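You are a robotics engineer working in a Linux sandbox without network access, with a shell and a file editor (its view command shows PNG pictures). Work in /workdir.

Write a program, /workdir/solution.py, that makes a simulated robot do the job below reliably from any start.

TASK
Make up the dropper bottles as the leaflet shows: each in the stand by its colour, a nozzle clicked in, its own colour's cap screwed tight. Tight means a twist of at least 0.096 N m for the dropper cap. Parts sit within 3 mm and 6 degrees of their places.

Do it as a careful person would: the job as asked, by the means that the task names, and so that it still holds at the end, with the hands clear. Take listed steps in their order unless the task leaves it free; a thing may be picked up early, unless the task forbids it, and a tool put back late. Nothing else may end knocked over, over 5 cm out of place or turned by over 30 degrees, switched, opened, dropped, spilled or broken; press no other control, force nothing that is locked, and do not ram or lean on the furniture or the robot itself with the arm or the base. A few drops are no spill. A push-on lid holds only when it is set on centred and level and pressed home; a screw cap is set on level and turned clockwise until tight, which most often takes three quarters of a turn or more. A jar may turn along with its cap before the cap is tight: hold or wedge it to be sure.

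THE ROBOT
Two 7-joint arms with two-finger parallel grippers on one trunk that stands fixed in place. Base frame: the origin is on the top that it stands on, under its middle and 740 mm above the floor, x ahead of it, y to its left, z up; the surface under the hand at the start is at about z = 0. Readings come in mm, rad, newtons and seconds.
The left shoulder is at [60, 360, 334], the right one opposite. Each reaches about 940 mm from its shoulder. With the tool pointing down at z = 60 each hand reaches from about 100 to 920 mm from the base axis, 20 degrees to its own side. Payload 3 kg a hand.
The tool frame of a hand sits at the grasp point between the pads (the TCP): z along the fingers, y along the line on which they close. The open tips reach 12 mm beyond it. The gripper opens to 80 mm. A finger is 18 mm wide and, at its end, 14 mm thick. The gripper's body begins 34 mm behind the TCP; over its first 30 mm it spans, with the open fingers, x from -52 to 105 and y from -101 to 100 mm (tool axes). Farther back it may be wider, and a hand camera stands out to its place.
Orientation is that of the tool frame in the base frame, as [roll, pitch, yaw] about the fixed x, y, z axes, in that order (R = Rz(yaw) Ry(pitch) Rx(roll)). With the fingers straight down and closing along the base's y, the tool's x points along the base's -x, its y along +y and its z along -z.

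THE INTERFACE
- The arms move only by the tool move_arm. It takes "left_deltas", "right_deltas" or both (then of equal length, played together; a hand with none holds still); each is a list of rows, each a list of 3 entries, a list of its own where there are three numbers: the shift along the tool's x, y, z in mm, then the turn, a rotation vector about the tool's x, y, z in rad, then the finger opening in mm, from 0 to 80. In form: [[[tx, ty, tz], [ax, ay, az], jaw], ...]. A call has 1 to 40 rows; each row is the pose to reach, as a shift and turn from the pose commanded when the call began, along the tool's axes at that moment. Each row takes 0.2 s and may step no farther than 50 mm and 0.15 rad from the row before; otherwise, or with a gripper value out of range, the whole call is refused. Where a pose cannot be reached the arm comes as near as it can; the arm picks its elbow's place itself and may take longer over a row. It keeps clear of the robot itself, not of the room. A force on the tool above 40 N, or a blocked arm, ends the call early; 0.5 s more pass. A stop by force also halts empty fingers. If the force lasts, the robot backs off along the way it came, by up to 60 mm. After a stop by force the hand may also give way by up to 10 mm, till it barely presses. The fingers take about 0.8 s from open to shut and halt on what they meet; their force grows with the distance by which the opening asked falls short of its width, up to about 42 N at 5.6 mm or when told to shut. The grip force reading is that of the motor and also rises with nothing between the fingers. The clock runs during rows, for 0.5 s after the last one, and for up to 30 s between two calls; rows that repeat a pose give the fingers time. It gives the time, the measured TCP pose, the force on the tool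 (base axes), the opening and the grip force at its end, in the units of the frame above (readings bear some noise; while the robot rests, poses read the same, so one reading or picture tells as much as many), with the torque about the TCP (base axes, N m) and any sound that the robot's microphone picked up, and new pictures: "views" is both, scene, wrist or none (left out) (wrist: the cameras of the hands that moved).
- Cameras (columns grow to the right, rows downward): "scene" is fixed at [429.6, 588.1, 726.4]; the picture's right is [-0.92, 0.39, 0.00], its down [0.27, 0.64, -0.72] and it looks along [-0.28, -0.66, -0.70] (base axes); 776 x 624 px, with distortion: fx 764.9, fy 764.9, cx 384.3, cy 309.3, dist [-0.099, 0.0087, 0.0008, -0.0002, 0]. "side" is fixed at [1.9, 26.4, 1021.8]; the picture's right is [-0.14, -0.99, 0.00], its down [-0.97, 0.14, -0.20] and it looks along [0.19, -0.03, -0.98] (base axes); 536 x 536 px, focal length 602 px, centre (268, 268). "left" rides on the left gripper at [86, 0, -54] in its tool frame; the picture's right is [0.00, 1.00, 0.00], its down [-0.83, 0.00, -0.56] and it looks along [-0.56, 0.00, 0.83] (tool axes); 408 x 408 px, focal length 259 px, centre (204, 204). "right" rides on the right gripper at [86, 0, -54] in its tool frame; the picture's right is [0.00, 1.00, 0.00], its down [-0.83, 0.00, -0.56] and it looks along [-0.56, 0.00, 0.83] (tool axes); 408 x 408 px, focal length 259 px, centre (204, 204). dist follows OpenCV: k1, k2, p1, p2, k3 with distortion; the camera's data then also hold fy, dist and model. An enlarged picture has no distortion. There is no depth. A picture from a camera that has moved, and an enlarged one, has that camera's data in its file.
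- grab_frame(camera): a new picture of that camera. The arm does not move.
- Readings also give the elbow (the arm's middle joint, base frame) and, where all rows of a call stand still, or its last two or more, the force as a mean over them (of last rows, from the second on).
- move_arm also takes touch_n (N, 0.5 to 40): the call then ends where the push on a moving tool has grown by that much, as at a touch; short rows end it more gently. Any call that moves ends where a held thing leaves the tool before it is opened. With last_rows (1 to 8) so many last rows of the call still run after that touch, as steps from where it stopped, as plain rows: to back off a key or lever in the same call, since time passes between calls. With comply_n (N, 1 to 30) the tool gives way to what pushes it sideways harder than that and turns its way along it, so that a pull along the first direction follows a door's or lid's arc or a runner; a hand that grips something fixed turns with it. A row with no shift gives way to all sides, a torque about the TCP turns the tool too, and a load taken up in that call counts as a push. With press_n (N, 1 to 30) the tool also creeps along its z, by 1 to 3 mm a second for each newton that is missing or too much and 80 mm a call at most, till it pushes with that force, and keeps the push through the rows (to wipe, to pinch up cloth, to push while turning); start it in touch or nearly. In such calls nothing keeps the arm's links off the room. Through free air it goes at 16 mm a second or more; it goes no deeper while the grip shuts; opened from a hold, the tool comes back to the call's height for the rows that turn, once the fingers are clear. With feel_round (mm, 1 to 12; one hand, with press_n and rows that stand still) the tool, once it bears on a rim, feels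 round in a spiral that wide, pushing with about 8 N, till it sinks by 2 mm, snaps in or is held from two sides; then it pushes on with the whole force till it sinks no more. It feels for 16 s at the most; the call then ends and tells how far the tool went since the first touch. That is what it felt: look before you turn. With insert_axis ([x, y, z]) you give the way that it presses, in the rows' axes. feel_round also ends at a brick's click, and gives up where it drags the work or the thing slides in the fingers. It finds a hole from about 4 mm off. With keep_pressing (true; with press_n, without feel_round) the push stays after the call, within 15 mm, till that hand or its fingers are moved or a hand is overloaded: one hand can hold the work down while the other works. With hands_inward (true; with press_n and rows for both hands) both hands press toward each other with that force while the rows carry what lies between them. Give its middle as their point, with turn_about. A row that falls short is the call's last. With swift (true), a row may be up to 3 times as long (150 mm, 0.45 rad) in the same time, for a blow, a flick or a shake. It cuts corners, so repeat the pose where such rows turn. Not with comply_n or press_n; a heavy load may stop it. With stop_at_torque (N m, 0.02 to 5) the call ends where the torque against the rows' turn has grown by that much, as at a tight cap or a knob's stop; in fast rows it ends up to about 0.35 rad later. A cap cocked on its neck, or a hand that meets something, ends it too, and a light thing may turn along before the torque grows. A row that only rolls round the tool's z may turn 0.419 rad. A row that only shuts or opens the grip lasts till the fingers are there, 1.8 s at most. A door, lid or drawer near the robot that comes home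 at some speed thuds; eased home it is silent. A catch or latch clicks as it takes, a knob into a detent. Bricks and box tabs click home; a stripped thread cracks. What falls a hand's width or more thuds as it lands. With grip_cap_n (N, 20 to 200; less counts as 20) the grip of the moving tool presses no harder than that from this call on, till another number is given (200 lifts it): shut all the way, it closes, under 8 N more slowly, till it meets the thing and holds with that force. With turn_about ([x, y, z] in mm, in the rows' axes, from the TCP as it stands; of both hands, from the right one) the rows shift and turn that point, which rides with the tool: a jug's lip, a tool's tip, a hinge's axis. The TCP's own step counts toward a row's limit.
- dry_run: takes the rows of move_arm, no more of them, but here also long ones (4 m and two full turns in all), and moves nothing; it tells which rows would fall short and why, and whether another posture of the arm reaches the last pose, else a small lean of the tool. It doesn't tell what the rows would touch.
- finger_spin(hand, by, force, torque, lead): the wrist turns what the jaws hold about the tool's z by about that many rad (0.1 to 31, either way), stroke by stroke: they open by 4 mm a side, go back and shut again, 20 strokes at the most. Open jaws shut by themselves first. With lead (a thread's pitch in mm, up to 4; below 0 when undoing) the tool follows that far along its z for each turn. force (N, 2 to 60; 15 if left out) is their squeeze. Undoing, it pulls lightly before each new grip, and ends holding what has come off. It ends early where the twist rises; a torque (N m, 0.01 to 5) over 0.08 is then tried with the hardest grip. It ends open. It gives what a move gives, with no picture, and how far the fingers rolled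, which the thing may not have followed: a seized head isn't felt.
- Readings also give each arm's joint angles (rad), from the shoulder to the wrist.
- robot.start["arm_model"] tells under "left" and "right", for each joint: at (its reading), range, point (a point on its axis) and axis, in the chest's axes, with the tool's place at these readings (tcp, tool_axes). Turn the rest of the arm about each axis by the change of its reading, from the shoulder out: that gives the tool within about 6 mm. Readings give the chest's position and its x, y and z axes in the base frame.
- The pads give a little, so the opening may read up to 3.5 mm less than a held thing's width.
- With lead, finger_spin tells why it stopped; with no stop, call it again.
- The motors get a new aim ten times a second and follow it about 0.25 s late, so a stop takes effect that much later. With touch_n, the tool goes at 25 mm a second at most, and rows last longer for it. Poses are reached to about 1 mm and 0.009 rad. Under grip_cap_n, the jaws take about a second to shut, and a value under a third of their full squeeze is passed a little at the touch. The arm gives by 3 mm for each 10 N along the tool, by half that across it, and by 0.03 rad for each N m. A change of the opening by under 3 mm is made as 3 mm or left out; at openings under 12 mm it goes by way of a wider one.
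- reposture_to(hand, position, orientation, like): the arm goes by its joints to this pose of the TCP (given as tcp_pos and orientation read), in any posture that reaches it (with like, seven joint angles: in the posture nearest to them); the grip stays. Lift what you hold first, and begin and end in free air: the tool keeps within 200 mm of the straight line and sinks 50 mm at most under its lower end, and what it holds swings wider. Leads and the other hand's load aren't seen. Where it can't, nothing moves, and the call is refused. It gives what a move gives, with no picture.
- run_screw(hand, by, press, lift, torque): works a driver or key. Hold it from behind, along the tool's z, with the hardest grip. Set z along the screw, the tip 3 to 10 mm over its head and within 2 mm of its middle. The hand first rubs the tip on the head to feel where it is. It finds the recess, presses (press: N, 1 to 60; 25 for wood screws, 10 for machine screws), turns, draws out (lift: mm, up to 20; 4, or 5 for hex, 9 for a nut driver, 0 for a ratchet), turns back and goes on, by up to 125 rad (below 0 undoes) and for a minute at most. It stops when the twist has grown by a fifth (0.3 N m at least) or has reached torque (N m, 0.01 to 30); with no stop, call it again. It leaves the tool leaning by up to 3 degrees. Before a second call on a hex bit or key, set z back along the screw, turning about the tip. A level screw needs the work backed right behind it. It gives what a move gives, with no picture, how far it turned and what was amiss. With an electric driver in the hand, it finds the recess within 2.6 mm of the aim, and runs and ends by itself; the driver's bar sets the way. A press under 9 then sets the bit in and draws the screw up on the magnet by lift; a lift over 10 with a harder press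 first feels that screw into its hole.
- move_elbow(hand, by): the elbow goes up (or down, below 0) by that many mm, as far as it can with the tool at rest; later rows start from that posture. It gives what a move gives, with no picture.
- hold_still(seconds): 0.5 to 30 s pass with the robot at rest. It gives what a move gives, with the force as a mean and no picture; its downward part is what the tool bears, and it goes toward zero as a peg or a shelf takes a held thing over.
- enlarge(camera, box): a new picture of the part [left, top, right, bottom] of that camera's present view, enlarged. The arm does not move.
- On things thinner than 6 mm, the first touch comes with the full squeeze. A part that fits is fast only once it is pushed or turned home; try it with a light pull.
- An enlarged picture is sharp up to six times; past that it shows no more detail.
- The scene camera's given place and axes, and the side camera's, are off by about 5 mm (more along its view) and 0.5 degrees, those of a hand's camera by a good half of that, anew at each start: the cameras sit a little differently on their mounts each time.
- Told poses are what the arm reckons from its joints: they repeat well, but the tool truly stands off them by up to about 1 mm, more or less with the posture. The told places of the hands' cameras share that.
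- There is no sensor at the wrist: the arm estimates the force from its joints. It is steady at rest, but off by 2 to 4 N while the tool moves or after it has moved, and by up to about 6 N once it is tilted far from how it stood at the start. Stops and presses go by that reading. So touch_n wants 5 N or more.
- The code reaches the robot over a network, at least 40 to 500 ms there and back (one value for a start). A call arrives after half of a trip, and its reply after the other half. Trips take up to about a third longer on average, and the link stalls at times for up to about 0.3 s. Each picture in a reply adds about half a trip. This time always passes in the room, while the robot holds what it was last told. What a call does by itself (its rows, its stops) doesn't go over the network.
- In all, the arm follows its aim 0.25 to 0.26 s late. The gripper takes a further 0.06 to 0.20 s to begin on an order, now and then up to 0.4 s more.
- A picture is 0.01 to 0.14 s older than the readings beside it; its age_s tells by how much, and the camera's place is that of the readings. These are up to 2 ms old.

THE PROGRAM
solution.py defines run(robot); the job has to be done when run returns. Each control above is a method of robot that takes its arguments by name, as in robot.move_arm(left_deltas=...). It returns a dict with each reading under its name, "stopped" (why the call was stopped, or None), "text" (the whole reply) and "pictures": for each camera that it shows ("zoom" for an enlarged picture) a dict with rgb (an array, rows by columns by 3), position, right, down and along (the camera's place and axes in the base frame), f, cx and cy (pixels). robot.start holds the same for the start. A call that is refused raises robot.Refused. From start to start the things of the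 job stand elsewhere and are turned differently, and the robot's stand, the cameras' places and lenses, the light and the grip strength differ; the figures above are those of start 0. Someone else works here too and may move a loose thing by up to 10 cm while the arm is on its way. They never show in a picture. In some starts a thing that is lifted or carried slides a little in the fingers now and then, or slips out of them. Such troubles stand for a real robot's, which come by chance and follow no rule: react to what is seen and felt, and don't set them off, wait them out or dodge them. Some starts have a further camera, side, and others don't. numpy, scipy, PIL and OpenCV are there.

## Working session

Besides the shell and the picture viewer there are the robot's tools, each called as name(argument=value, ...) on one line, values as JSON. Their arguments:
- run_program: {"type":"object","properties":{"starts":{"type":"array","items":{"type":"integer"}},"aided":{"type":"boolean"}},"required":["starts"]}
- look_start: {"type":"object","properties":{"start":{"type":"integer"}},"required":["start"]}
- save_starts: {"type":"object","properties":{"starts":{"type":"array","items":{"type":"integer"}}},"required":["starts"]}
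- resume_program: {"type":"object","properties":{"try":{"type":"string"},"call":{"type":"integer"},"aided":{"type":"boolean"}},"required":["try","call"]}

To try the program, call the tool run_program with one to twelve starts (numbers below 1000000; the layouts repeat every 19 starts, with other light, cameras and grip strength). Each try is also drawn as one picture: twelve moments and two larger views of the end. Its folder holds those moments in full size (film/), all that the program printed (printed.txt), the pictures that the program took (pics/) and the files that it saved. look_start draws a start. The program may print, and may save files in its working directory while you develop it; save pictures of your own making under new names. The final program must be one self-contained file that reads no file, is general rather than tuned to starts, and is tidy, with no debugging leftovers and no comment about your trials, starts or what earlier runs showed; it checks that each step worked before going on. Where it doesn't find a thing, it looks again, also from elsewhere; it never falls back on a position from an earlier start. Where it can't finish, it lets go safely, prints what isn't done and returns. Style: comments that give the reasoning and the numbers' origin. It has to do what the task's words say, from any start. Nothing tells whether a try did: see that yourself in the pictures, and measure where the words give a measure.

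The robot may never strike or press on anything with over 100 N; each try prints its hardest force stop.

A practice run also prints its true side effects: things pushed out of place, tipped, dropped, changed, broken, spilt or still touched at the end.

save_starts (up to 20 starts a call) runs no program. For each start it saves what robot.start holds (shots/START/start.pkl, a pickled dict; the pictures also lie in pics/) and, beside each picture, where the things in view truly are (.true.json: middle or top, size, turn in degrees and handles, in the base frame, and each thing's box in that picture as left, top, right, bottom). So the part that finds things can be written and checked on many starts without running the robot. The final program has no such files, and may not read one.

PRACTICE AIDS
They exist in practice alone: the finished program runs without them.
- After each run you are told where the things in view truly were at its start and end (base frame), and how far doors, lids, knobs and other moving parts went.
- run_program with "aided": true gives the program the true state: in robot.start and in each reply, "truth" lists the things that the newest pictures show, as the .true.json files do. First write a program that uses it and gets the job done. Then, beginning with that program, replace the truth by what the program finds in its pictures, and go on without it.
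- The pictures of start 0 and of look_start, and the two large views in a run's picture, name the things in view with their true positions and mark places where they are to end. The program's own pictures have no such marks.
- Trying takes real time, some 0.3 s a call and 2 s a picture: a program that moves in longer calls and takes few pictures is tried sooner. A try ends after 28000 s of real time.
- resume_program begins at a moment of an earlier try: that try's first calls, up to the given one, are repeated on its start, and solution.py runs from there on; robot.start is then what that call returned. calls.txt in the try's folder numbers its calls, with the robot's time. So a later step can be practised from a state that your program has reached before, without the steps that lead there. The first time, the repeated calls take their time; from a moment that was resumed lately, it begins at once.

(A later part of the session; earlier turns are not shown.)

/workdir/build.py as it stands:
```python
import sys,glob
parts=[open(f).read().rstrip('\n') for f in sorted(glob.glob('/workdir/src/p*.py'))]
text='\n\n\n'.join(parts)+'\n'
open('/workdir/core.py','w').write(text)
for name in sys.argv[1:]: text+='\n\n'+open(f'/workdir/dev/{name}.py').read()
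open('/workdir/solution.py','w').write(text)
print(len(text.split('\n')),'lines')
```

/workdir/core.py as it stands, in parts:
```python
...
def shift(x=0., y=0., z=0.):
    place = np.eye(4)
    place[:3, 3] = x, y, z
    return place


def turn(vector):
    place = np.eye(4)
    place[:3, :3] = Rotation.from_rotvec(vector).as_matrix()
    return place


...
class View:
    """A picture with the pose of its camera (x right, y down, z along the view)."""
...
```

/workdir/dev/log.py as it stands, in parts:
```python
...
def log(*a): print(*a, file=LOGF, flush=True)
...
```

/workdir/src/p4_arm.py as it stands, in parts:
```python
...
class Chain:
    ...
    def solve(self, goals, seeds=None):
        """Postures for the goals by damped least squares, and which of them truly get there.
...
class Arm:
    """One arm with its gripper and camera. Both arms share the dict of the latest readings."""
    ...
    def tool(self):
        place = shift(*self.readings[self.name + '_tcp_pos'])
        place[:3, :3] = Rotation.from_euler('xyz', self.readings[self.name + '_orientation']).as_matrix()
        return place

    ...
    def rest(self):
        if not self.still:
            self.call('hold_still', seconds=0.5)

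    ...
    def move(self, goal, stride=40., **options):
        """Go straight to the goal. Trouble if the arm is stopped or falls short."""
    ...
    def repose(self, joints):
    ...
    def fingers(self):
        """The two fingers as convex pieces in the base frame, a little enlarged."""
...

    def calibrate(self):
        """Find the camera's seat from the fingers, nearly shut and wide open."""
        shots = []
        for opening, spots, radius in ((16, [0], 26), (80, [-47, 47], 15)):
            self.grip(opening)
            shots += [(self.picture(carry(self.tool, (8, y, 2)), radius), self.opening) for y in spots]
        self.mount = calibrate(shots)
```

```bash
cd /workdir && d=$(ls -d runs/* | tail -1); grep "^turn\|^CAP\|stop_at" $d/log.txt | cut -c1-200
```

```text
CAP [298.28 -11.35  93.37] [-0.    0.01  1.  ] 0.8913043478260869 39.8 [-1.1 -0.6  0. ] 1
CAP [297.49 -11.22  93.2 ] [-0. -0.  1.] 0.8633093525179856 39.8 [-1.5  0.  -0.5] 2
318.3 l move_arm {'press_n': 5, 'stop_at_torque': 0.3} p=[296.9, -12.3, 102.9] F=[-1.0, -1.8, 2.9] M=[-0.18, -0.01, 0.03] w=26.0 g=24.6 
CAP [298.2  -11.59  91.74] [0.01 0.   1.  ] 0.8357142857142857 40.0 [-0.9 -0.3  0.2] 3
CAP [297.65 -11.07  91.74] [-0.   -0.01  1.  ] 0.8581560283687943 40.0 [-0.3  0.9  1.1] 4
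turn 1.60 Mz 0.09 [297.6 -11.8 101.8] [-1.5  2.9 17.6] 25.3 
turn 1.54 Mz 0.08 [297.7 -12.3 101.9] [-1.6  3.9 19.2] 25.3 
turn 1.49 Mz 0.04 [297.7 -12.2 101.9] [-1.9  3.9 18.5] 25.3 
turn 1.43 Mz 0.13 [297.6 -12.2 101.9] [-1.6  3.1 16. ] 25.3 
turn 1.38 Mz 0.08 [297.6 -12.3 101.9] [-1.8  2.1 15.1] 25.3 
turn 1.32 Mz -0.01 [297.6 -12.4 101.8] [-1.8  4.1 18.9] 25.3 
turn 1.27 Mz 0.07 [297.5 -12.6 101.8] [-1.9  3.3 18.9] 25.3 
turn 1.21 Mz 0.11 [297.6 -12.6 101.8] [-2.2  3.3 18. ] 25.3 
turn 1.15 Mz 0.06 [297.6 -12.6 101.7] [-1.8  2.6 17.1] 25.3 
turn 1.09 Mz 0.04 [297.6 -12.7 101.7] [-2.2  2.7 16.8] 25.3 
turn 1.03 Mz 0.03 [297.7 -12.5 101.6] [-2.6  2.6 18.5] 25.3 
turn 0.96 Mz 0.07 [297.9 -12.2 101.6] [-3.9  2.1 18.8] 25.3 
turn 0.91 Mz 0.17 [297.9 -12.8 101.6] [-2.1  2.3 17.7] 25.3 
turn 0.86 Mz 0.06 [297.8 -12.5 101.5] [-2.4  0.4 15.4] 25.3 
turn 0.80 Mz 0.01 [298.  -12.5 101.5] [-3.8  0.  17.9] 25.3 
turn 0.74 Mz 0.10 [297.9 -12.6 101.5] [-4.2  1.  19.3] 25.3 
turn 0.68 Mz 0.10 [297.8 -12.6 101.4] [-3.7  0.5 18.1] 25.3 
turn 0.62 Mz 0.13 [298.2 -12.6 101.4] [-3.7  0.4 17.7] 25.3 
turn 0.56 Mz 0.13 [298.2 -12.7 101.4] [-3.6  1.  17.5] 25.3 
turn 0.52 Mz 0.06 [298.  -13.3 101.4] [-3.3  2.1 18.1] 25.3 
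turn 0.46 Mz 0.07 [297.9 -12.9 101.3] [-4.4  0.9 17.8] 25.3 
turn 0.39 Mz 0.03 [298.  -12.6 101.3] [-3.8  0.3 18. ] 25.3 
turn 0.34 Mz 0.06 [298.1 -12.8 101.3] [-1.   1.3 17.4] 25.3 
turn 0.28 Mz 0.10 [298.3 -12.7 101.2] [-2.6  0.3 16.7] 25.3 
turn 0.24 Mz 0.07 [297.9 -13.1 101.2] [-2.4  2.6 19.3] 25.3 
turn 0.18 Mz 0.00 [297.6 -12.7 101.1] [-1.7  1.2 15.3] 25.3 
turn 0.11 Mz 0.11 [298.3 -12.8 101.1] [-4.1  1.6 19.4] 25.3 
turn 0.05 Mz 0.16 [298.3 -12.4 100.9] [-3.7  1.7 16.6] 25.3 
turn 0.00 Mz 0.17 [298.2 -12.7 100.9] [-3.8  2.5 19.9] 25.3 
turn -0.06 Mz 0.17 [298.5 -12.5 100.9] [-3.6  2.  17.4] 25.3 
turn -0.11 Mz 0.11 [298.3 -12.6 100.9] [-4.1  3.3 18.3] 25.3 
turn -0.17 Mz 0.16 [298.1 -12.6 100.8] [-4.1  2.9 19. ] 25.3 
turn -0.23 Mz 0.23 [298.3 -12.5 100.8] [-3.8  4.  18.4] 25.3 
turn -0.28 Mz 0.30 [297.8 -12.1 100.7] [-4.5  3.5 16.7] 25.3 
turn -0.33 Mz 0.32 [297.7 -12.2 100.8] [-4.7  3.3 17.1] 25.3 
turn -0.38 Mz 0.56 [297.7 -12.1 100.5] [-4.9  4.3 19.4] 25.3 
turn -0.43 Mz 0.69 [297.8 -11.7 100.3] [-4.5  4.5 17.1] 25.5 
turn -0.48 Mz 0.75 [297.9 -11.2 100.3] [-4.2  6.4 18.6] 25.8 
turn -0.54 Mz 0.51 [298.1 -11.   99.9] [-4.1  6.5 17.9] 26.0 
turn -0.61 Mz 0.54 [298.2 -10.6  99.5] [-2.8  4.8 14.4] 26.0 
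turn -0.67 Mz 0.43 [298.1 -11.   99.1] [-3.6  6.  17.3] 26.0 
turn -0.72 Mz 0.43 [298.4 -11.1  98.8] [-2.8  6.  17.4] 25.8 
turn -0.78 Mz 0.38 [298.5 -11.3  98.4] [-2.3  5.9 16.9] 25.5 
turn -0.83 Mz 0.34 [298.3 -11.5  98. ] [-2.6  5.9 15.9] 25.3 
turn -0.87 Mz 0.66 [298.4 -11.6  97.7] [-2.7  6.6 16.9] 25.3 
turn -0.93 Mz 0.61 [298.6 -11.5  97.3] [-2.5  5.9 16.3] 25.5 
turn -0.98 Mz 0.58 [298.7 -11.5  96.6] [-1.   6.1 17.1] 25.8 
turn -1.03 Mz 0.64 [298.5 -11.4  96.3] [ 0.   4.9 16.4] 26.0 
turn -1.09 Mz 0.45 [298.6 -11.6  96.1] [-2.6  4.9 17.1] 26.0 
turn -1.15 Mz 0.53 [298.6 -11.7  95.7] [-2.   5.9 18. ] 26.0 
turn -1.20 Mz 0.45 [298.6 -11.6  95.3] [-1.9  3.6 16.6] 25.8 
turn -1.24 Mz 0.37 [298.6 -11.6  95. ] [ 1.3  5.  15.9] 25.5 
turn -1.30 Mz 0.38 [298.5 -11.5  94.6] [-0.7  5.4 16. ] 25.1 
turn -1.35 Mz 0.65 [298.5 -11.5  94.3] [-2.   2.9 16.5] 25.3 
turn -1.40 Mz 0.61 [298.6 -11.6  93.6] [-0.2  2.3 17.8] 25.5 
turn -1.45 Mz 0.63 [298.7 -11.6  93.2] [-1.9  1.5 16.2] 26.0 
turn -1.51 Mz 0.51 [298.4 -11.8  93.1] [-2.6  1.8 16.8] 26.0 
turn -1.56 Mz 0.46 [298.2 -11.8  92.8] [-3.1  2.5 17.5] 26.0 
turn -1.61 Mz 0.48 [298.4 -11.9  92.2] [-2.7  2.4 17.7] 26.0 
turn -1.66 Mz 0.49 [298.6 -11.8  91.9] [-2.2  2.1 17.1] 25.8 
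CAP [297.9  -12.3   90.78] [-0.  0.  1.] 0.9154929577464789 39.8 [-1.   0.5 -0.1] 5
```

```bash
cd /workdir && python - <<'E'
s=open('src/p4_arm.py').read()
a=s.index("    def calibrate(self)")
s=s[:a]+'''    def panorama(self):
        """The whole picture three times enlarged, put together from nine parts."""
        self.rest()
        height, width = (size // 3 for size in self.readings['whole'][self.name]['rgb'].shape[:2])
        tiles = [[self.robot.enlarge(camera=self.name, box=[u, v, u + width, v + height])['pictures']['zoom']
                  for u in (0, width, 2 * width)] for v in (0, height, 2 * height)]
        picture = dict(tiles[0][0], rgb=np.vstack([np.hstack([tile['rgb'] for tile in row]) for row in tiles]))
        return View(picture, self.tool @ self.mount, self.fingers())

'''+s[a:]
open('src/p4_arm.py','w').write(s)
E
cat > dev/collect.py <<'E'
def down(yaw, tilt=0, at=(0,0,0)):
    return shift(*at) @ turn(Z*yaw) @ turn(Y*tilt) @ turn(Y*np.pi)
def goto(arm, T):
    q, ok = arm.chain.solve([T]); assert ok[0], 'no ik'
    arm.repose(q[0])
def run(robot):
    import time
    R = dict(robot.start); R['whole'] = robot.start['pictures']; D = []
    L, Rt = Arm(robot, 'left', R), Arm(robot, 'right', R)
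    for a in (L, Rt): a.move(shift(-20, 0, 400 - a.tool[2, 3]) @ a.tool)
    for a in (L, Rt): goto(a, down(0, .55, (350, a.side*360, 400))); a.calibrate()
    for a in (L, Rt):
        for y, tilt in ((360, .55), (80, .42)):
            goto(a, down(0, tilt, (350, a.side*y, 400))); t = time.time(); v = a.panorama(); log(time.time() - t)
            D.append((a.name, dict(rgb=v.rgb, f=v.focal, cx=v.centre[0]+.5, cy=v.centre[1]+.5), v.camera, a.fingers()))
        goto(a, down(0, .55, (350, a.side*360, 400)))
    pickle.dump(D, open('survey.pkl', 'wb'))
E
python build.py log collect
```

```text
761 lines
```

run_program(starts=[10], aided=true)

```text
start 10: the program ran to its end; ended at 37 s after 64 calls; force stops 0; side effects: none; picture: runs/015_start10/film.png
truly, at the start (base frame, mm): bottle stand middle [356.0, 26.0, 13.0], turned -106.0 degrees; paint bottle middle [271.0, 301.0, 39.0], turned 19.0 degrees; paint bottle middle [270.0, 212.0, 39.0], turned -111.0 degrees; paint bottle middle [213.0, 81.0, 39.0], turned 143.0 degrees; dropper nozzle middle [124.0, -143.0, 6.0], turned -149.0 degrees; dropper cap middle [245.0, -280.0, 13.0], turned -18.0 degrees; dropper nozzle middle [372.0, -265.0, 6.0], turned -121.0 degrees; dropper cap middle [373.0, -328.0, 13.0], turned -51.0 degrees; dropper nozzle middle [437.0, -164.0, 6.0], turned 49.0 degrees; dropper cap middle [206.0, -139.0, 13.0], turned -156.0 degrees; dropper leaflet middle [608.0, -112.0, 133.0], turned -91.0 degrees; nozzle holder middle [330.0, -175.0, 8.0], turned -90.0 degrees; paint pot middle [630.0, -470.0, 44.0], turned -93.0 degrees; paint pot middle [580.0, -560.0, 44.0], turned -66.0 degrees; box lid middle [595.0, 460.0, 147.0], turned -90.0 degrees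; storage box middle [595.0, 460.0, 76.0], turned -90.0 degrees
truly, at the end (base frame, mm): bottle stand middle [356.0, 26.0, 13.0], turned -106.0 degrees; paint bottle middle [271.0, 301.0, 39.0], turned 19.0 degrees; paint bottle middle [270.0, 212.0, 39.0], turned -111.0 degrees; paint bottle middle [213.0, 81.0, 39.0], turned 143.0 degrees; dropper nozzle middle [124.0, -143.0, 6.0], turned -149.0 degrees; dropper cap middle [245.0, -280.0, 13.0], turned -18.0 degrees; dropper nozzle middle [372.0, -265.0, 6.0], turned -121.0 degrees; dropper cap middle [373.0, -328.0, 13.0], turned -51.0 degrees; dropper nozzle middle [437.0, -164.0, 6.0], turned 49.0 degrees; dropper cap middle [206.0, -139.0, 13.0], turned -156.0 degrees; box lid middle [595.0, 460.0, 147.0], turned -90.0 degrees; storage box middle [595.0, 460.0, 76.0], turned -90.0 degrees; nozzle holder middle [330.0, -175.0, 8.0], turned -90.0 degrees
```

```bash
cd /workdir && d=$(ls -d runs/* | tail -1); tail -3 $d/log.txt | cut -c1-100; python - <<E
import pickle,numpy as np,cv2
D=pickle.load(open('$d/survey.pkl','rb'))
print([(p['f'],p['cx'],p['cy'],p['rgb'].shape) for _,p,_,_ in D])
ims=[cv2.resize(p['rgb'],(700,700),interpolation=cv2.INTER_AREA) for _,p,_,_ in D]
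cv2.imwrite('v/a.png',np.vstack([np.hstack(ims[:2]),np.hstack(ims[:1:-1])])[...,::-1])
E
```

```text
32.3 r reposture_to  p=[350.1, -79.9, 400.0] F=[-1.1, -1.2, -2.2] M=[0.09, -0.12, -0.11] w=79.9 g=0.
2.994553327560425
36.7 r reposture_to  p=[349.3, -360.4, 399.7] F=[0.0, 1.5, 0.0] M=[-0.26, 0.04, 0.14] w=79.9 g=0.1 
[(776.3, np.float64(612.0), np.float64(612.0), (1224, 1224, 3)), (776.3, np.float64(612.0), np.float64(612.0), (1224, 1224, 3)), (776.3, np.float64(612.0), np.float64(612.0), (1224, 1224, 3)), (776.3, np.float64(612.0), np.float64(612.0), (1224, 1224, 3))]
```

View /workdir/v/a.png

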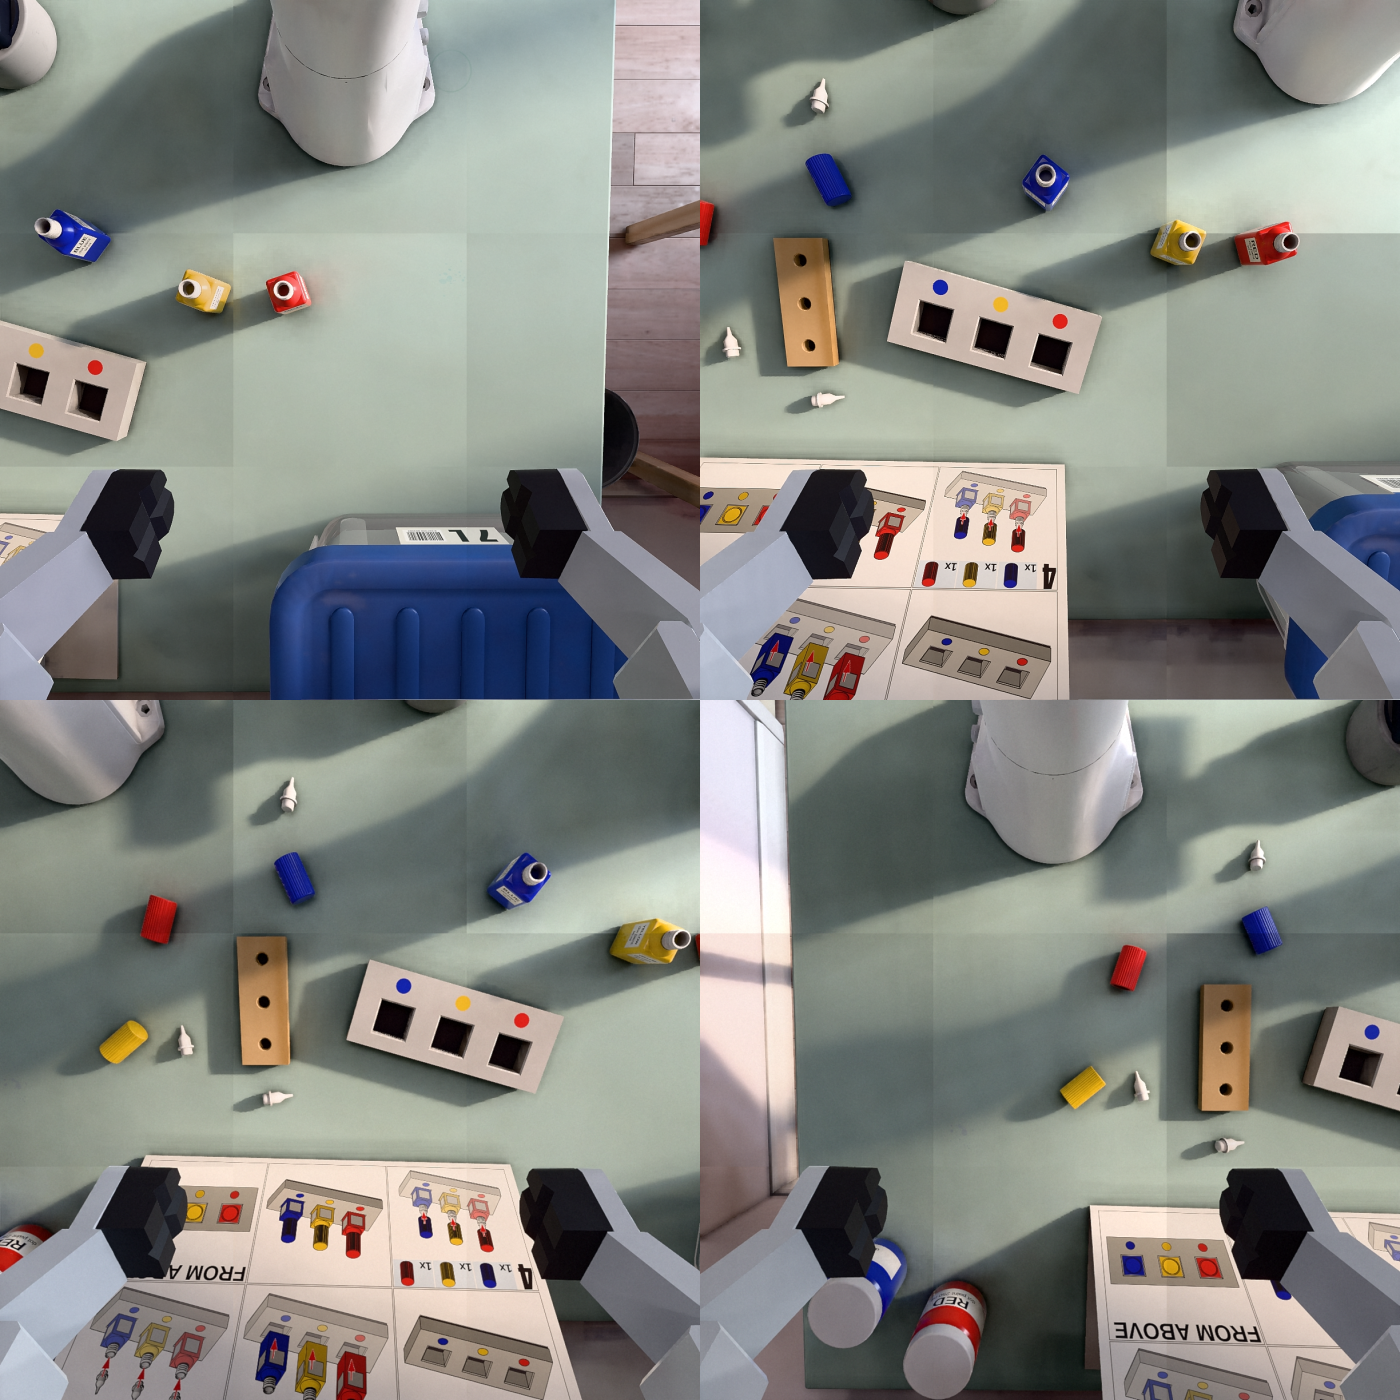

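```bash
cd /workdir && cat build.py && cat src/p0_head.py src/p1_geom.py src/p2_shapes.py
```

```text
import sys,glob
parts=[open(f).read().rstrip('\n') for f in sorted(glob.glob('/workdir/src/p*.py'))]
text='\n\n\n'.join(parts)+'\n'
open('/workdir/core.py','w').write(text)
for name in sys.argv[1:]: text+='\n\n'+open(f'/workdir/dev/{name}.py').read()
open('/workdir/solution.py','w').write(text)
print(len(text.split('\n')),'lines')
"""Make up three dropper bottles: bottles into the stand, nozzles clicked in, caps screwed tight.

Lengths are in mm, angles in rad, forces in N. A pose is a 4 x 4 matrix in the base frame.
"""
import itertools

import cv2
import numpy as np
from scipy.optimize import least_squares
from scipy.spatial.transform import Rotation


class Trouble(Exception):
    """A step did not work; the caller may look again and retry."""
# ---------------------------------------------------------------- geometry

X, Y, Z = np.eye(3)


def unit(vector):
    return vector / np.linalg.norm(vector)


def shift(x=0., y=0., z=0.):
    place = np.eye(4)
    place[:3, 3] = x, y, z
    return place


def turn(vector):
    place = np.eye(4)
    place[:3, :3] = Rotation.from_rotvec(vector).as_matrix()
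    return place


def aimed(position, z, x=None):
    """The pose at position with its z along z and its x as near to x as can be."""
    z = unit(np.asarray(z, float))
    x = np.asarray(x if x is not None else X if abs(z[0]) < 0.8 else Y, float)
    x = unit(x - z * (x @ z))
    place = shift(*position)
    place[:3, :3] = np.c_[x, np.cross(z, x), z]
    return place


def heading(angle, rise=0.):
    return np.array([np.cos(angle) * np.cos(rise), np.sin(angle) * np.cos(rise), np.sin(rise)])


def inverse(place):
    return np.linalg.inv(place)


def carry(place, points):
    return np.asarray(points, float) @ place[:3, :3].T + place[:3, 3]


def rotation_of(place):
    return Rotation.from_matrix(place[..., :3, :3]).as_rotvec()


def apart(one, other):
    """Distance and angle between two poses."""
    step = inverse(one) @ other
    return np.linalg.norm(step[:3, 3]), np.linalg.norm(rotation_of(step))


def angle_between(one, other):
    return np.arccos(np.clip(unit(one) @ unit(other), -1, 1))


def between(one, other, share):
    """The pose at that share of the straight way from one pose to the other."""
    step = inverse(one) @ other
    return one @ shift(*step[:3, 3] * share) @ turn(rotation_of(step) * share)


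def ring(radius, z, half=None):
    """A circle round the z axis or, with half, an oblong with corners of that radius."""
    angles = (np.arange(48) + 0.5) * np.pi / 24
    flat = np.c_[np.cos(angles), np.sin(angles)]
    corner = 0 if half is None else np.sign(flat) * (np.asarray(half) - radius)
    return np.c_[radius * flat + corner, np.full(48, z)]


def lathe(*profile):
    return np.vstack([ring(*section) for section in profile])


def corners(xs, ys, zs):
    return np.array(list(itertools.product(xs, ys, zs)), float)


class Block:
    """A box that the hands must miss; round its upright edges fully and it is a cylinder."""

    def __init__(self, place, half, rounding=0.):
        self.place, self.half, self.rounding = place, np.array(half, float), rounding

    def distance(self, points):
        out = np.abs((points - self.place[:3, 3]) @ self.place[:3, :3]) - self.half
        x, y = out[..., 0] + self.rounding, out[..., 1] + self.rounding
        side = np.hypot(np.maximum(x, 0), np.maximum(y, 0)) + np.minimum(np.maximum(x, y), 0) - self.rounding
        end = out[..., 2]
        return np.hypot(np.maximum(side, 0), np.maximum(end, 0)) + np.minimum(np.maximum(side, end), 0)


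def post(place, radius, low, high):
    return Block(place @ shift(z=(low + high) / 2), (radius, radius, (high - low) / 2), radius)
# ---------------------------------------------------------------- the things of the job
# All sizes were measured by fitting outlines to enlarged pictures of the parts.

COLOURS = ('red', 'yellow', 'blue')

# Nozzle: origin in the flange's underside, z toward the tip.
PLUG_RADIUS, PLUG_LENGTH, FLANGE_RADIUS, FLANGE_HEIGHT, NOZZLE_RADIUS = 5.85, 7., 8.35, 2., 6.05
NOZZLE_LIES = 8., -0.265        # lying on flange and tip: height of the origin, rise of the axis
# Cap: origin in the middle, z toward the closed end.
CAP_RADIUS, CAP_HALF, CAP_BORE = 13., 21.5, 9.
# Bottle: origin in the middle of its foot.
BOTTLE_HALF, BOTTLE_HEIGHT, NECK_RADIUS = 16.8, 77.7, 8.5
# Stand: origin under its middle, x along the row of pockets, y from the dots to the pockets.
STAND_HALF, STAND_HEIGHT, PITCH, DOT_Y, POCKET_Y, POCKET_FLOOR = (105., 43.), 26., 64., -28., 9., 4.
# Nozzle holder: origin under its middle, x along its three holes.
HOLDER_HALF, HOLDER_HEIGHT, HOLE_PITCH = (67.5, 25.), 16., 45.


class Shape:
    """A solid as convex pieces. Marks are convex too, but lie on it in plain view."""

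    def __init__(self, pieces, marks=()):
        self.pieces, self.marks = list(pieces), list(marks)
        points = np.vstack(self.pieces + self.marks)
        self.middle = (points.min(0) + points.max(0)) / 2
        self.radius = np.linalg.norm(points - self.middle, axis=1).max()


NOZZLE = Shape([lathe((PLUG_RADIUS - 1, -PLUG_LENGTH), (PLUG_RADIUS, 1.2 - PLUG_LENGTH), (PLUG_RADIUS, 0)),
                lathe((FLANGE_RADIUS, 0), (FLANGE_RADIUS, FLANGE_HEIGHT)),
                lathe((NOZZLE_RADIUS, FLANGE_HEIGHT), (NOZZLE_RADIUS, 11), (2.45, 17)),
                lathe((2.45, 17), (1.35, 26))])
CAP = Shape([lathe((CAP_RADIUS - 0.5, -CAP_HALF), (CAP_RADIUS, 0.5 - CAP_HALF), (CAP_RADIUS, CAP_HALF - 1.6),
                   (CAP_RADIUS - 0.5, CAP_HALF - 0.5), (CAP_RADIUS - 1.6, CAP_HALF))])
NECK = Shape([], [lathe((NECK_RADIUS, 63), (NECK_RADIUS, BOTTLE_HEIGHT))])
BOTTLE = Shape([lathe((2.5, 0, BOTTLE_HALF - 1.5), (4, 1.5, BOTTLE_HALF), (4, 53, BOTTLE_HALF),
                      (2.5, 54.5, BOTTLE_HALF - 1.5)),
                lathe((16, 54.5), (NECK_RADIUS, 63))], NECK.marks)
STAND = Shape([lathe((1, 0, STAND_HALF), (1, STAND_HEIGHT, STAND_HALF))],
              [ring(7.5, STAND_HEIGHT) + (k * PITCH, DOT_Y, 0) for k in (-1, 0, 1)])
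HOLDER = Shape([lathe((0.5, 0, HOLDER_HALF), (0.5, HOLDER_HEIGHT, HOLDER_HALF))])
SHAPES = {'nozzle': NOZZLE, 'cap': CAP, 'bottle': BOTTLE, 'stand': STAND, 'holder': HOLDER}


class Thing:
    def __init__(self, kind, place, colour=None):
        self.kind, self.place, self.colour, self.shape = kind, place, colour, SHAPES[kind]

    def __str__(self):
        return f'{self.colour} {self.kind}' if self.colour else self.kind

    @property
    def middle(self):
        return carry(self.place, self.shape.middle)

    @property
    def axis(self):
        return self.place[:3, 2]

    def blocks(self):
        place = self.place
        if self.kind == 'nozzle':
            return [post(place, NOZZLE_RADIUS, -PLUG_LENGTH, 14), post(place, FLANGE_RADIUS, 0, FLANGE_HEIGHT),
                    post(place, 3, 14, 26)]
        if self.kind == 'cap':
            return [post(place, CAP_RADIUS, -CAP_HALF, CAP_HALF)]
        if self.kind == 'bottle':
            return [Block(place @ shift(z=29), (BOTTLE_HALF, BOTTLE_HALF, 29), 4), post(place, 9, 58, BOTTLE_HEIGHT)]
        half, height = (STAND_HALF, STAND_HEIGHT) if self.kind == 'stand' else (HOLDER_HALF, HOLDER_HEIGHT)
        return [Block(place @ shift(z=height / 2), (*half, height / 2))]
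```

```bash
cd /workdir && cat src/p3_vision.py
```

```text
# ---------------------------------------------------------------- pictures and outline fitting

class View:
    """A picture with the pose of its camera (x right, y down, z along the view)."""

    def __init__(self, picture, camera, covers=()):
        self.rgb, self.focal, self.camera = picture['rgb'], picture['f'], camera
        self.centre = np.array([picture['cx'], picture['cy']]) - 0.5    # pixel k spans k to k + 1
        self.size = np.array(self.rgb.shape[1::-1])
        self.eye = camera[:3, 3]
        # Differences of logarithms keep a surface's colour the same in light and shade.
        red, green, blue = cv2.split(np.log(cv2.GaussianBlur(self.rgb.astype(np.float32), (0, 0), 0.8) + 8))
        self.light, self.green, self.warm = (red + green + blue) / 3, green - (red + blue) / 2, red - blue
        # White differs from the table by only 0.1 in green, so that channel is raised above shadow edges.
        self.channels = cv2.merge([self.light, 5 * self.green, self.warm])
        self.covers = [self.hull(cover)[1] for cover in covers]

    def depth(self, points):
        return (points - self.eye) @ self.camera[:3, 2]

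    def project(self, points):
        local = (points - self.eye) @ self.camera[:3, :3]
        return self.centre + self.focal * local[..., :2] / np.maximum(local[..., 2:], 1)

    def scale(self, point):
        """Pixels a mm at that point."""
        return self.focal / max(self.depth(point), 1)

    def ray(self, pixels):
        flat = (np.asarray(pixels, float) - self.centre) / self.focal
        return np.concatenate([flat, np.ones_like(flat[..., :1])], -1) @ self.camera[:3, :3].T

    def on_level(self, pixels, height):
        ray = self.ray(pixels)
        return self.eye + ray * (height - self.eye[2]) / np.minimum(ray[..., 2:], -1e-3)

    def hull(self, points):
        pixels = self.project(points)
        order = cv2.convexHull(pixels.astype(np.float32), returnPoints=False).ravel()
        return order, pixels[order]

    def shows(self, pixels, margin=2):
        """Which pixels lie in the picture and are not behind a finger."""
        seen = ((pixels > margin) & (pixels < self.size - 1 - margin)).all(-1)
        for cover in self.covers:
            seen &= outside(cover, pixels) > margin
        return seen


def sample(image, pixels):
    pixels = np.asarray(pixels, np.float32)
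    if pixels.ndim == 2:
        return sample(image, pixels[None])[0]
    return cv2.remap(image, pixels[..., 0], pixels[..., 1], cv2.INTER_LINEAR, borderMode=cv2.BORDER_REPLICATE)


def sides(hull):
    edges = np.roll(hull, -1, 0) - hull
    lengths = np.linalg.norm(edges, axis=1) + 1e-9
    return edges, lengths, np.c_[edges[:, 1], -edges[:, 0]] / lengths[:, None]


def outside(hull, pixels):
    """How far pixels lie outside a convex polygon (below 0: inside)."""
    _, lengths, normals = sides(hull)
    real = lengths > 1e-3
    return (pixels @ normals[real].T - (hull * normals).sum(1)[real]).max(-1)


def outline(view, shape, place, covers=()):
    """Points of the shape's visible outline: in its own frame, as pixels, and the outward normals."""
    spacing = max(1.5, shape.radius * view.scale(carry(place, shape.middle)) / 25)
    pieces = shape.pieces + shape.marks
    hulls = [view.hull(carry(place, piece)) for piece in pieces]
    covers = [view.hull(cover)[1] for cover in covers]
    found = []
    for k, (order, hull) in enumerate(hulls):
        edges, lengths, normals = sides(hull)
        ends = np.cumsum(lengths)
        along = np.arange(spacing / 2, ends[-1], spacing)
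        side = np.searchsorted(ends, along)
        share = (1 - (ends[side] - along) / lengths[side])[:, None]
        points = pieces[k][order[side]] * (1 - share) + pieces[k][np.roll(order, -1)[side]] * share
        pixels = hull[side] + edges[side] * share
        seen = view.shows(pixels)
        hiding = [other for m, (_, other) in enumerate(hulls) if m != k] if k < len(shape.pieces) else []
        for other in hiding + covers:
            seen &= outside(other, pixels) > 0.5
        found.append(np.c_[points, pixels, normals[side]][seen])
    found = np.vstack(found)
    return found[:, :3], found[:, 3:5], found[:, 5:]


def find_edges(image, pixels, normals, reach):
    """Offset along each normal to the strongest edge within reach, and that edge's slope.

    In a picture of one channel only edges from dark to bright count.
    """
    steps = np.arange(-reach - 1, reach + 1.01, 0.5)
    profile = sample(image, pixels[:, None] + normals[:, None] * steps[:, None])
    slope = profile[:, 2:] - profile[:, :-2]
    if slope.ndim == 3:
        slope = np.linalg.norm(slope, axis=2)
    steps = steps[1:-1]
    best = np.argmax((slope * (1 - 0.4 * (steps / reach) ** 2))[:, 1:-1], 1) + 1
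    before, peak, after = (slope[np.arange(len(best)), best + k] for k in (-1, 0, 1))
    vertex = np.clip(0.5 * (before - after) / np.minimum(before - 2 * peak + after, -1e-9), -1, 1)
    return steps[best] + 0.5 * vertex, peak


FLAT = (30, 30, 0, 0, 0, 1)     # spreads for a thing that rests on a level: x, y and its turn about z
FREE = (30, 30, 30, 1, 1, 1)
EDGE = 0.05                     # the least slope a pixel of a true edge; grain stays below it


def fit(views, shape, place, spread=FLAT, reach=3., covers=(), axes=np.eye(3)):
    """Move a shape until its outline lies on the edges in all views.

    spread tells how far it may be off in shift and turn along axes; reach is the first search range in mm.
    Gives the pose and the share of the outline that has an edge under it.
    """
    basis = np.kron(np.eye(2), axes) * np.array(spread, float)
    moved = np.zeros(6)
    for share in (1, 0.6, 0.35, 0.2, 0.12):
        matches = []
        for view in views:
            points, pixels, normals = outline(view, shape, place, covers)
            if len(points):
                scale = view.scale(carry(place, shape.middle))
                span = max(reach * share * scale, 2)
                offsets, slopes = find_edges(view.channels, pixels, normals, span)
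                matches.append((view, points, pixels + offsets[:, None] * normals, normals,
                                np.minimum(slopes / (2 * EDGE), 1), scale, span))
        for _ in range(3):
            pivot = carry(place, shape.middle)
            normal, pull = np.eye(6), -moved
            for view, points, edges, normals, trust, scale, span in matches:
                points = carry(place, points)
                pixels = view.project(points)
                misses = ((edges - pixels) * normals).sum(1)
                slant = ((pixels - view.centre) * normals).sum(1) / view.focal
                pushes = np.c_[normals, -slant] @ view.camera[:3, :3].T * (view.focal / view.depth(points))[:, None]
                rows = np.c_[pushes, np.cross(points - pivot, pushes)] @ basis
                # Cauchy weights drop stray edges. Neighbours err alike, so a point counts as good to 0.4 mm only.
                weights = trust / (1 + (misses / (0.3 * span)) ** 2) / (1 + (0.4 * scale) ** 2)
                normal = normal + rows.T @ (rows * weights[:, None])
                pull = pull + rows.T @ (weights * misses)
            step = np.linalg.solve(normal, pull)
            moved = moved + step
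            step = basis @ step
            place = shift(*pivot + step[:3]) @ turn(step[3:]) @ shift(*-pivot) @ place
    return place, support(views, shape, place, covers)


def support(views, shape, place, covers=()):
    """The share of the outline that has an edge within a third of a mm (a pixel at least)."""
    hits = [np.zeros(0)]
    for view in views:
        _, pixels, normals = outline(view, shape, place, covers)
        if len(pixels):
            near = max(view.scale(carry(place, shape.middle)) / 3, 1)
            offsets, slopes = find_edges(view.channels, pixels, normals, 2.5 * near)
            hits.append((np.abs(offsets) < near) & (slopes > EDGE))
    hits = np.concatenate(hits)
    return hits.sum() / max(len(hits), 30)


def sweep(view, likeness, shape, places, radius):
    """Slide each pose's silhouette over a likeness map, up to radius mm; the best matches come first.

    The score is the correlation of the map with the silhouette against a band round it.
    """
    middle = carry(places[0], shape.middle)
    grain = shape.radius / 22                     # mm a cell: fine enough to show a flange or a corner
    zoom = 1 / (grain * view.scale(middle))
    half, span = 36, int(radius / grain) + 1
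    spot = view.project(middle)
    if zoom < 0.7:
        likeness = cv2.GaussianBlur(likeness, (0, 0), 0.4 / zoom)
    grid = np.stack(np.meshgrid(*[np.arange(-half - span, half + span + 1)] * 2), -1)
    patch = sample(likeness, spot + grid / zoom) * view.shows(spot + grid / zoom, 0).astype(np.float32)
    matches = []
    for place in places:
        centre = carry(place, shape.middle)
        inner = np.zeros((2 * half + 1,) * 2, np.uint8)
        for piece in shape.pieces + shape.marks:
            cells = (view.hull(carry(place, piece))[1] - view.project(centre)) * zoom + half
            cv2.fillConvexPoly(inner, np.round(cells * 16).astype(np.int32), 1, shift=4)
        both = cv2.dilate(inner, cv2.getStructuringElement(cv2.MORPH_ELLIPSE, (9, 9))).astype(np.float32)
        share, window = inner.sum() / both.sum(), both / both.sum()
        mean, square, cross = (cv2.matchTemplate(image, kernel.astype(np.float32), cv2.TM_CCORR) for image, kernel in
                               ((patch, window), (patch ** 2, window), (patch, (inner - share) * window)))
        scores = cross / np.sqrt(share * (1 - share) * (np.maximum(square - mean ** 2, 0) + 0.01))
        _, score, _, cell = cv2.minMaxLoc(scores)
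        there = view.on_level(spot + (np.array(cell) - span) / zoom, centre[2])
        matches.append((score, shift(*there - centre) @ place))
    return sorted(matches, key=lambda match: -match[0])


def ramp(values, low, high):
    return np.clip((values - low) / (high - low), 0, 1).astype(np.float32)


def likeness(view, colour, table):
    """From 0 to 1, how much each pixel looks like that colour. table: its light, green and warm."""
    green, warm = view.green - table[1], view.warm - table[2]
    if colour == 'red':
        return ramp(-green, 0.2, 0.4) * ramp(warm, 0.5, 0.9)
    if colour == 'yellow':
        return ramp(green, 0.05, 0.2) * ramp(warm, 0.7, 1.2)
    if colour == 'blue':
        return ramp(-warm, 0.5, 0.9)
    if colour == 'wood':
        return ramp(warm, 0.35, 0.6) * ramp(-np.abs(green + 0.05), -0.25, -0.15)
    return (ramp(-green, 0.015, 0.07) * ramp(-np.abs(warm), -0.65, -0.45) * ramp(green, -0.35, -0.25)
            * ramp(view.light - table[0], -1.2, -0.8))


# ---------------------------------------------------------------- the hand's camera

# Where the camera is meant to sit in the tool frame; its true seat is up to 6 mm off.
MOUNT = aimed((86.3, 0, -54.1), (-0.5622, 0, 0.8270), Y)


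def finger_lines(opening):
    """Edges of both fingers as points in the tool frame, each with the direction from dark to bright."""
    lines = []
    for side in (-1, 1):
        for start, end, toward in (((8.87, 9.36, -4.5), (8.87, 9.36, 7.5), Y),    # black pad to white finger
                                   ((7.5, 7.96, -5.79), (-3, 7.96, -5.79), Y),    # the same behind the pad
                                   ((7.4, 3, 10.87), (7.4, 7, 10.97), Z),         # the pad's tip
                                   ((8.52, 2, -5.11), (8.52, 7.5, -5.11), Z)):    # the pad's heel
            mirror = np.array([1, side, 1])
            lines.append(((np.linspace(start, end, 12) + (0, opening / 2, 0)) * mirror, toward * mirror))
    return lines


def calibrate(shots):
    """The camera's true seat, from enlarged pictures of the fingers: (picture, opening) pairs."""
    greys = [cv2.GaussianBlur(np.sqrt(picture['rgb'].astype(np.float32).mean(2)), (0, 0), 0.8) for picture, _ in shots]
    views = [View(picture, MOUNT) for picture, _ in shots]

    def lines_in(view, opening, margin):
        for k, (points, toward) in enumerate(finger_lines(opening)):
            pixels = view.project(points)
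            if view.shows(pixels, margin).all():
                normal = unit((pixels[-1] - pixels[0])[::-1] * (1, -1))
                yield k, points, pixels, normal * np.sign(normal @ (view.project(points[0] + toward) - pixels[0]))

    # Coarse: of all seats on a grid of 0.8 mm, the one that has most contrast across the lines.
    seats = corners(*[np.arange(-8, 8.1, 0.8)] * 3)
    contrast = np.zeros(len(seats))
    for view, grey, (_, opening) in zip(views, greys, shots):
        soft = cv2.GaussianBlur(grey, (0, 0), 4)
        for _, points, _, normal in lines_in(view, opening, -20):
            pixels = view.project(points[::3] - seats[:, None])
            contrast += np.minimum(sample(soft, pixels + 5 * normal) - sample(soft, pixels - 5 * normal), 4).sum(1)

    def seat(errors):
        return shift(*MOUNT[:3, 3] + errors[:3]) @ turn(errors[3:6]) @ shift(*-MOUNT[:3, 3]) @ MOUNT

    def openings(errors):
        for view, (_, opening) in zip(views, shots):
            view.camera = seat(errors)
            view.eye = view.camera[:3, 3]
        return [opening + errors[6 + (opening > 40)] for _, opening in shots]

    # Fine: shift, turn and the error of the two openings, each held by how far it is likely to be off.
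    errors = np.r_[seats[contrast.argmax()], np.zeros(5)]
    likely = np.array([3, 3, 3, 0.004, 0.004, 0.004, 0.15, 0.15])
    for reach in (14, 7, 4):
        edges = []
        for n, (view, grey, opening) in enumerate(zip(views, greys, openings(errors))):
            for k, _, pixels, normal in lines_in(view, opening, 4):
                offsets, _ = find_edges(grey, pixels, np.tile(normal, (len(pixels), 1)), reach)
                edges.append((n, k, pixels @ normal + offsets, normal))

        def misses(errors):
            lines = [finger_lines(opening) for opening in openings(errors)]
            return np.concatenate([(views[n].project(lines[n][k][0]) @ normal - found) * 1000 / views[n].focal
                                   for n, k, found, normal in edges] + [errors / likely])    # in tenths of a mm

        result = least_squares(misses, errors, loss='soft_l1', x_scale=likely, max_nfev=20)
        errors = result.x
    if np.median(np.abs(result.fun)) > 1:
        raise Trouble('the fingers do not show clearly enough to calibrate the camera')
    return seat(errors)
```

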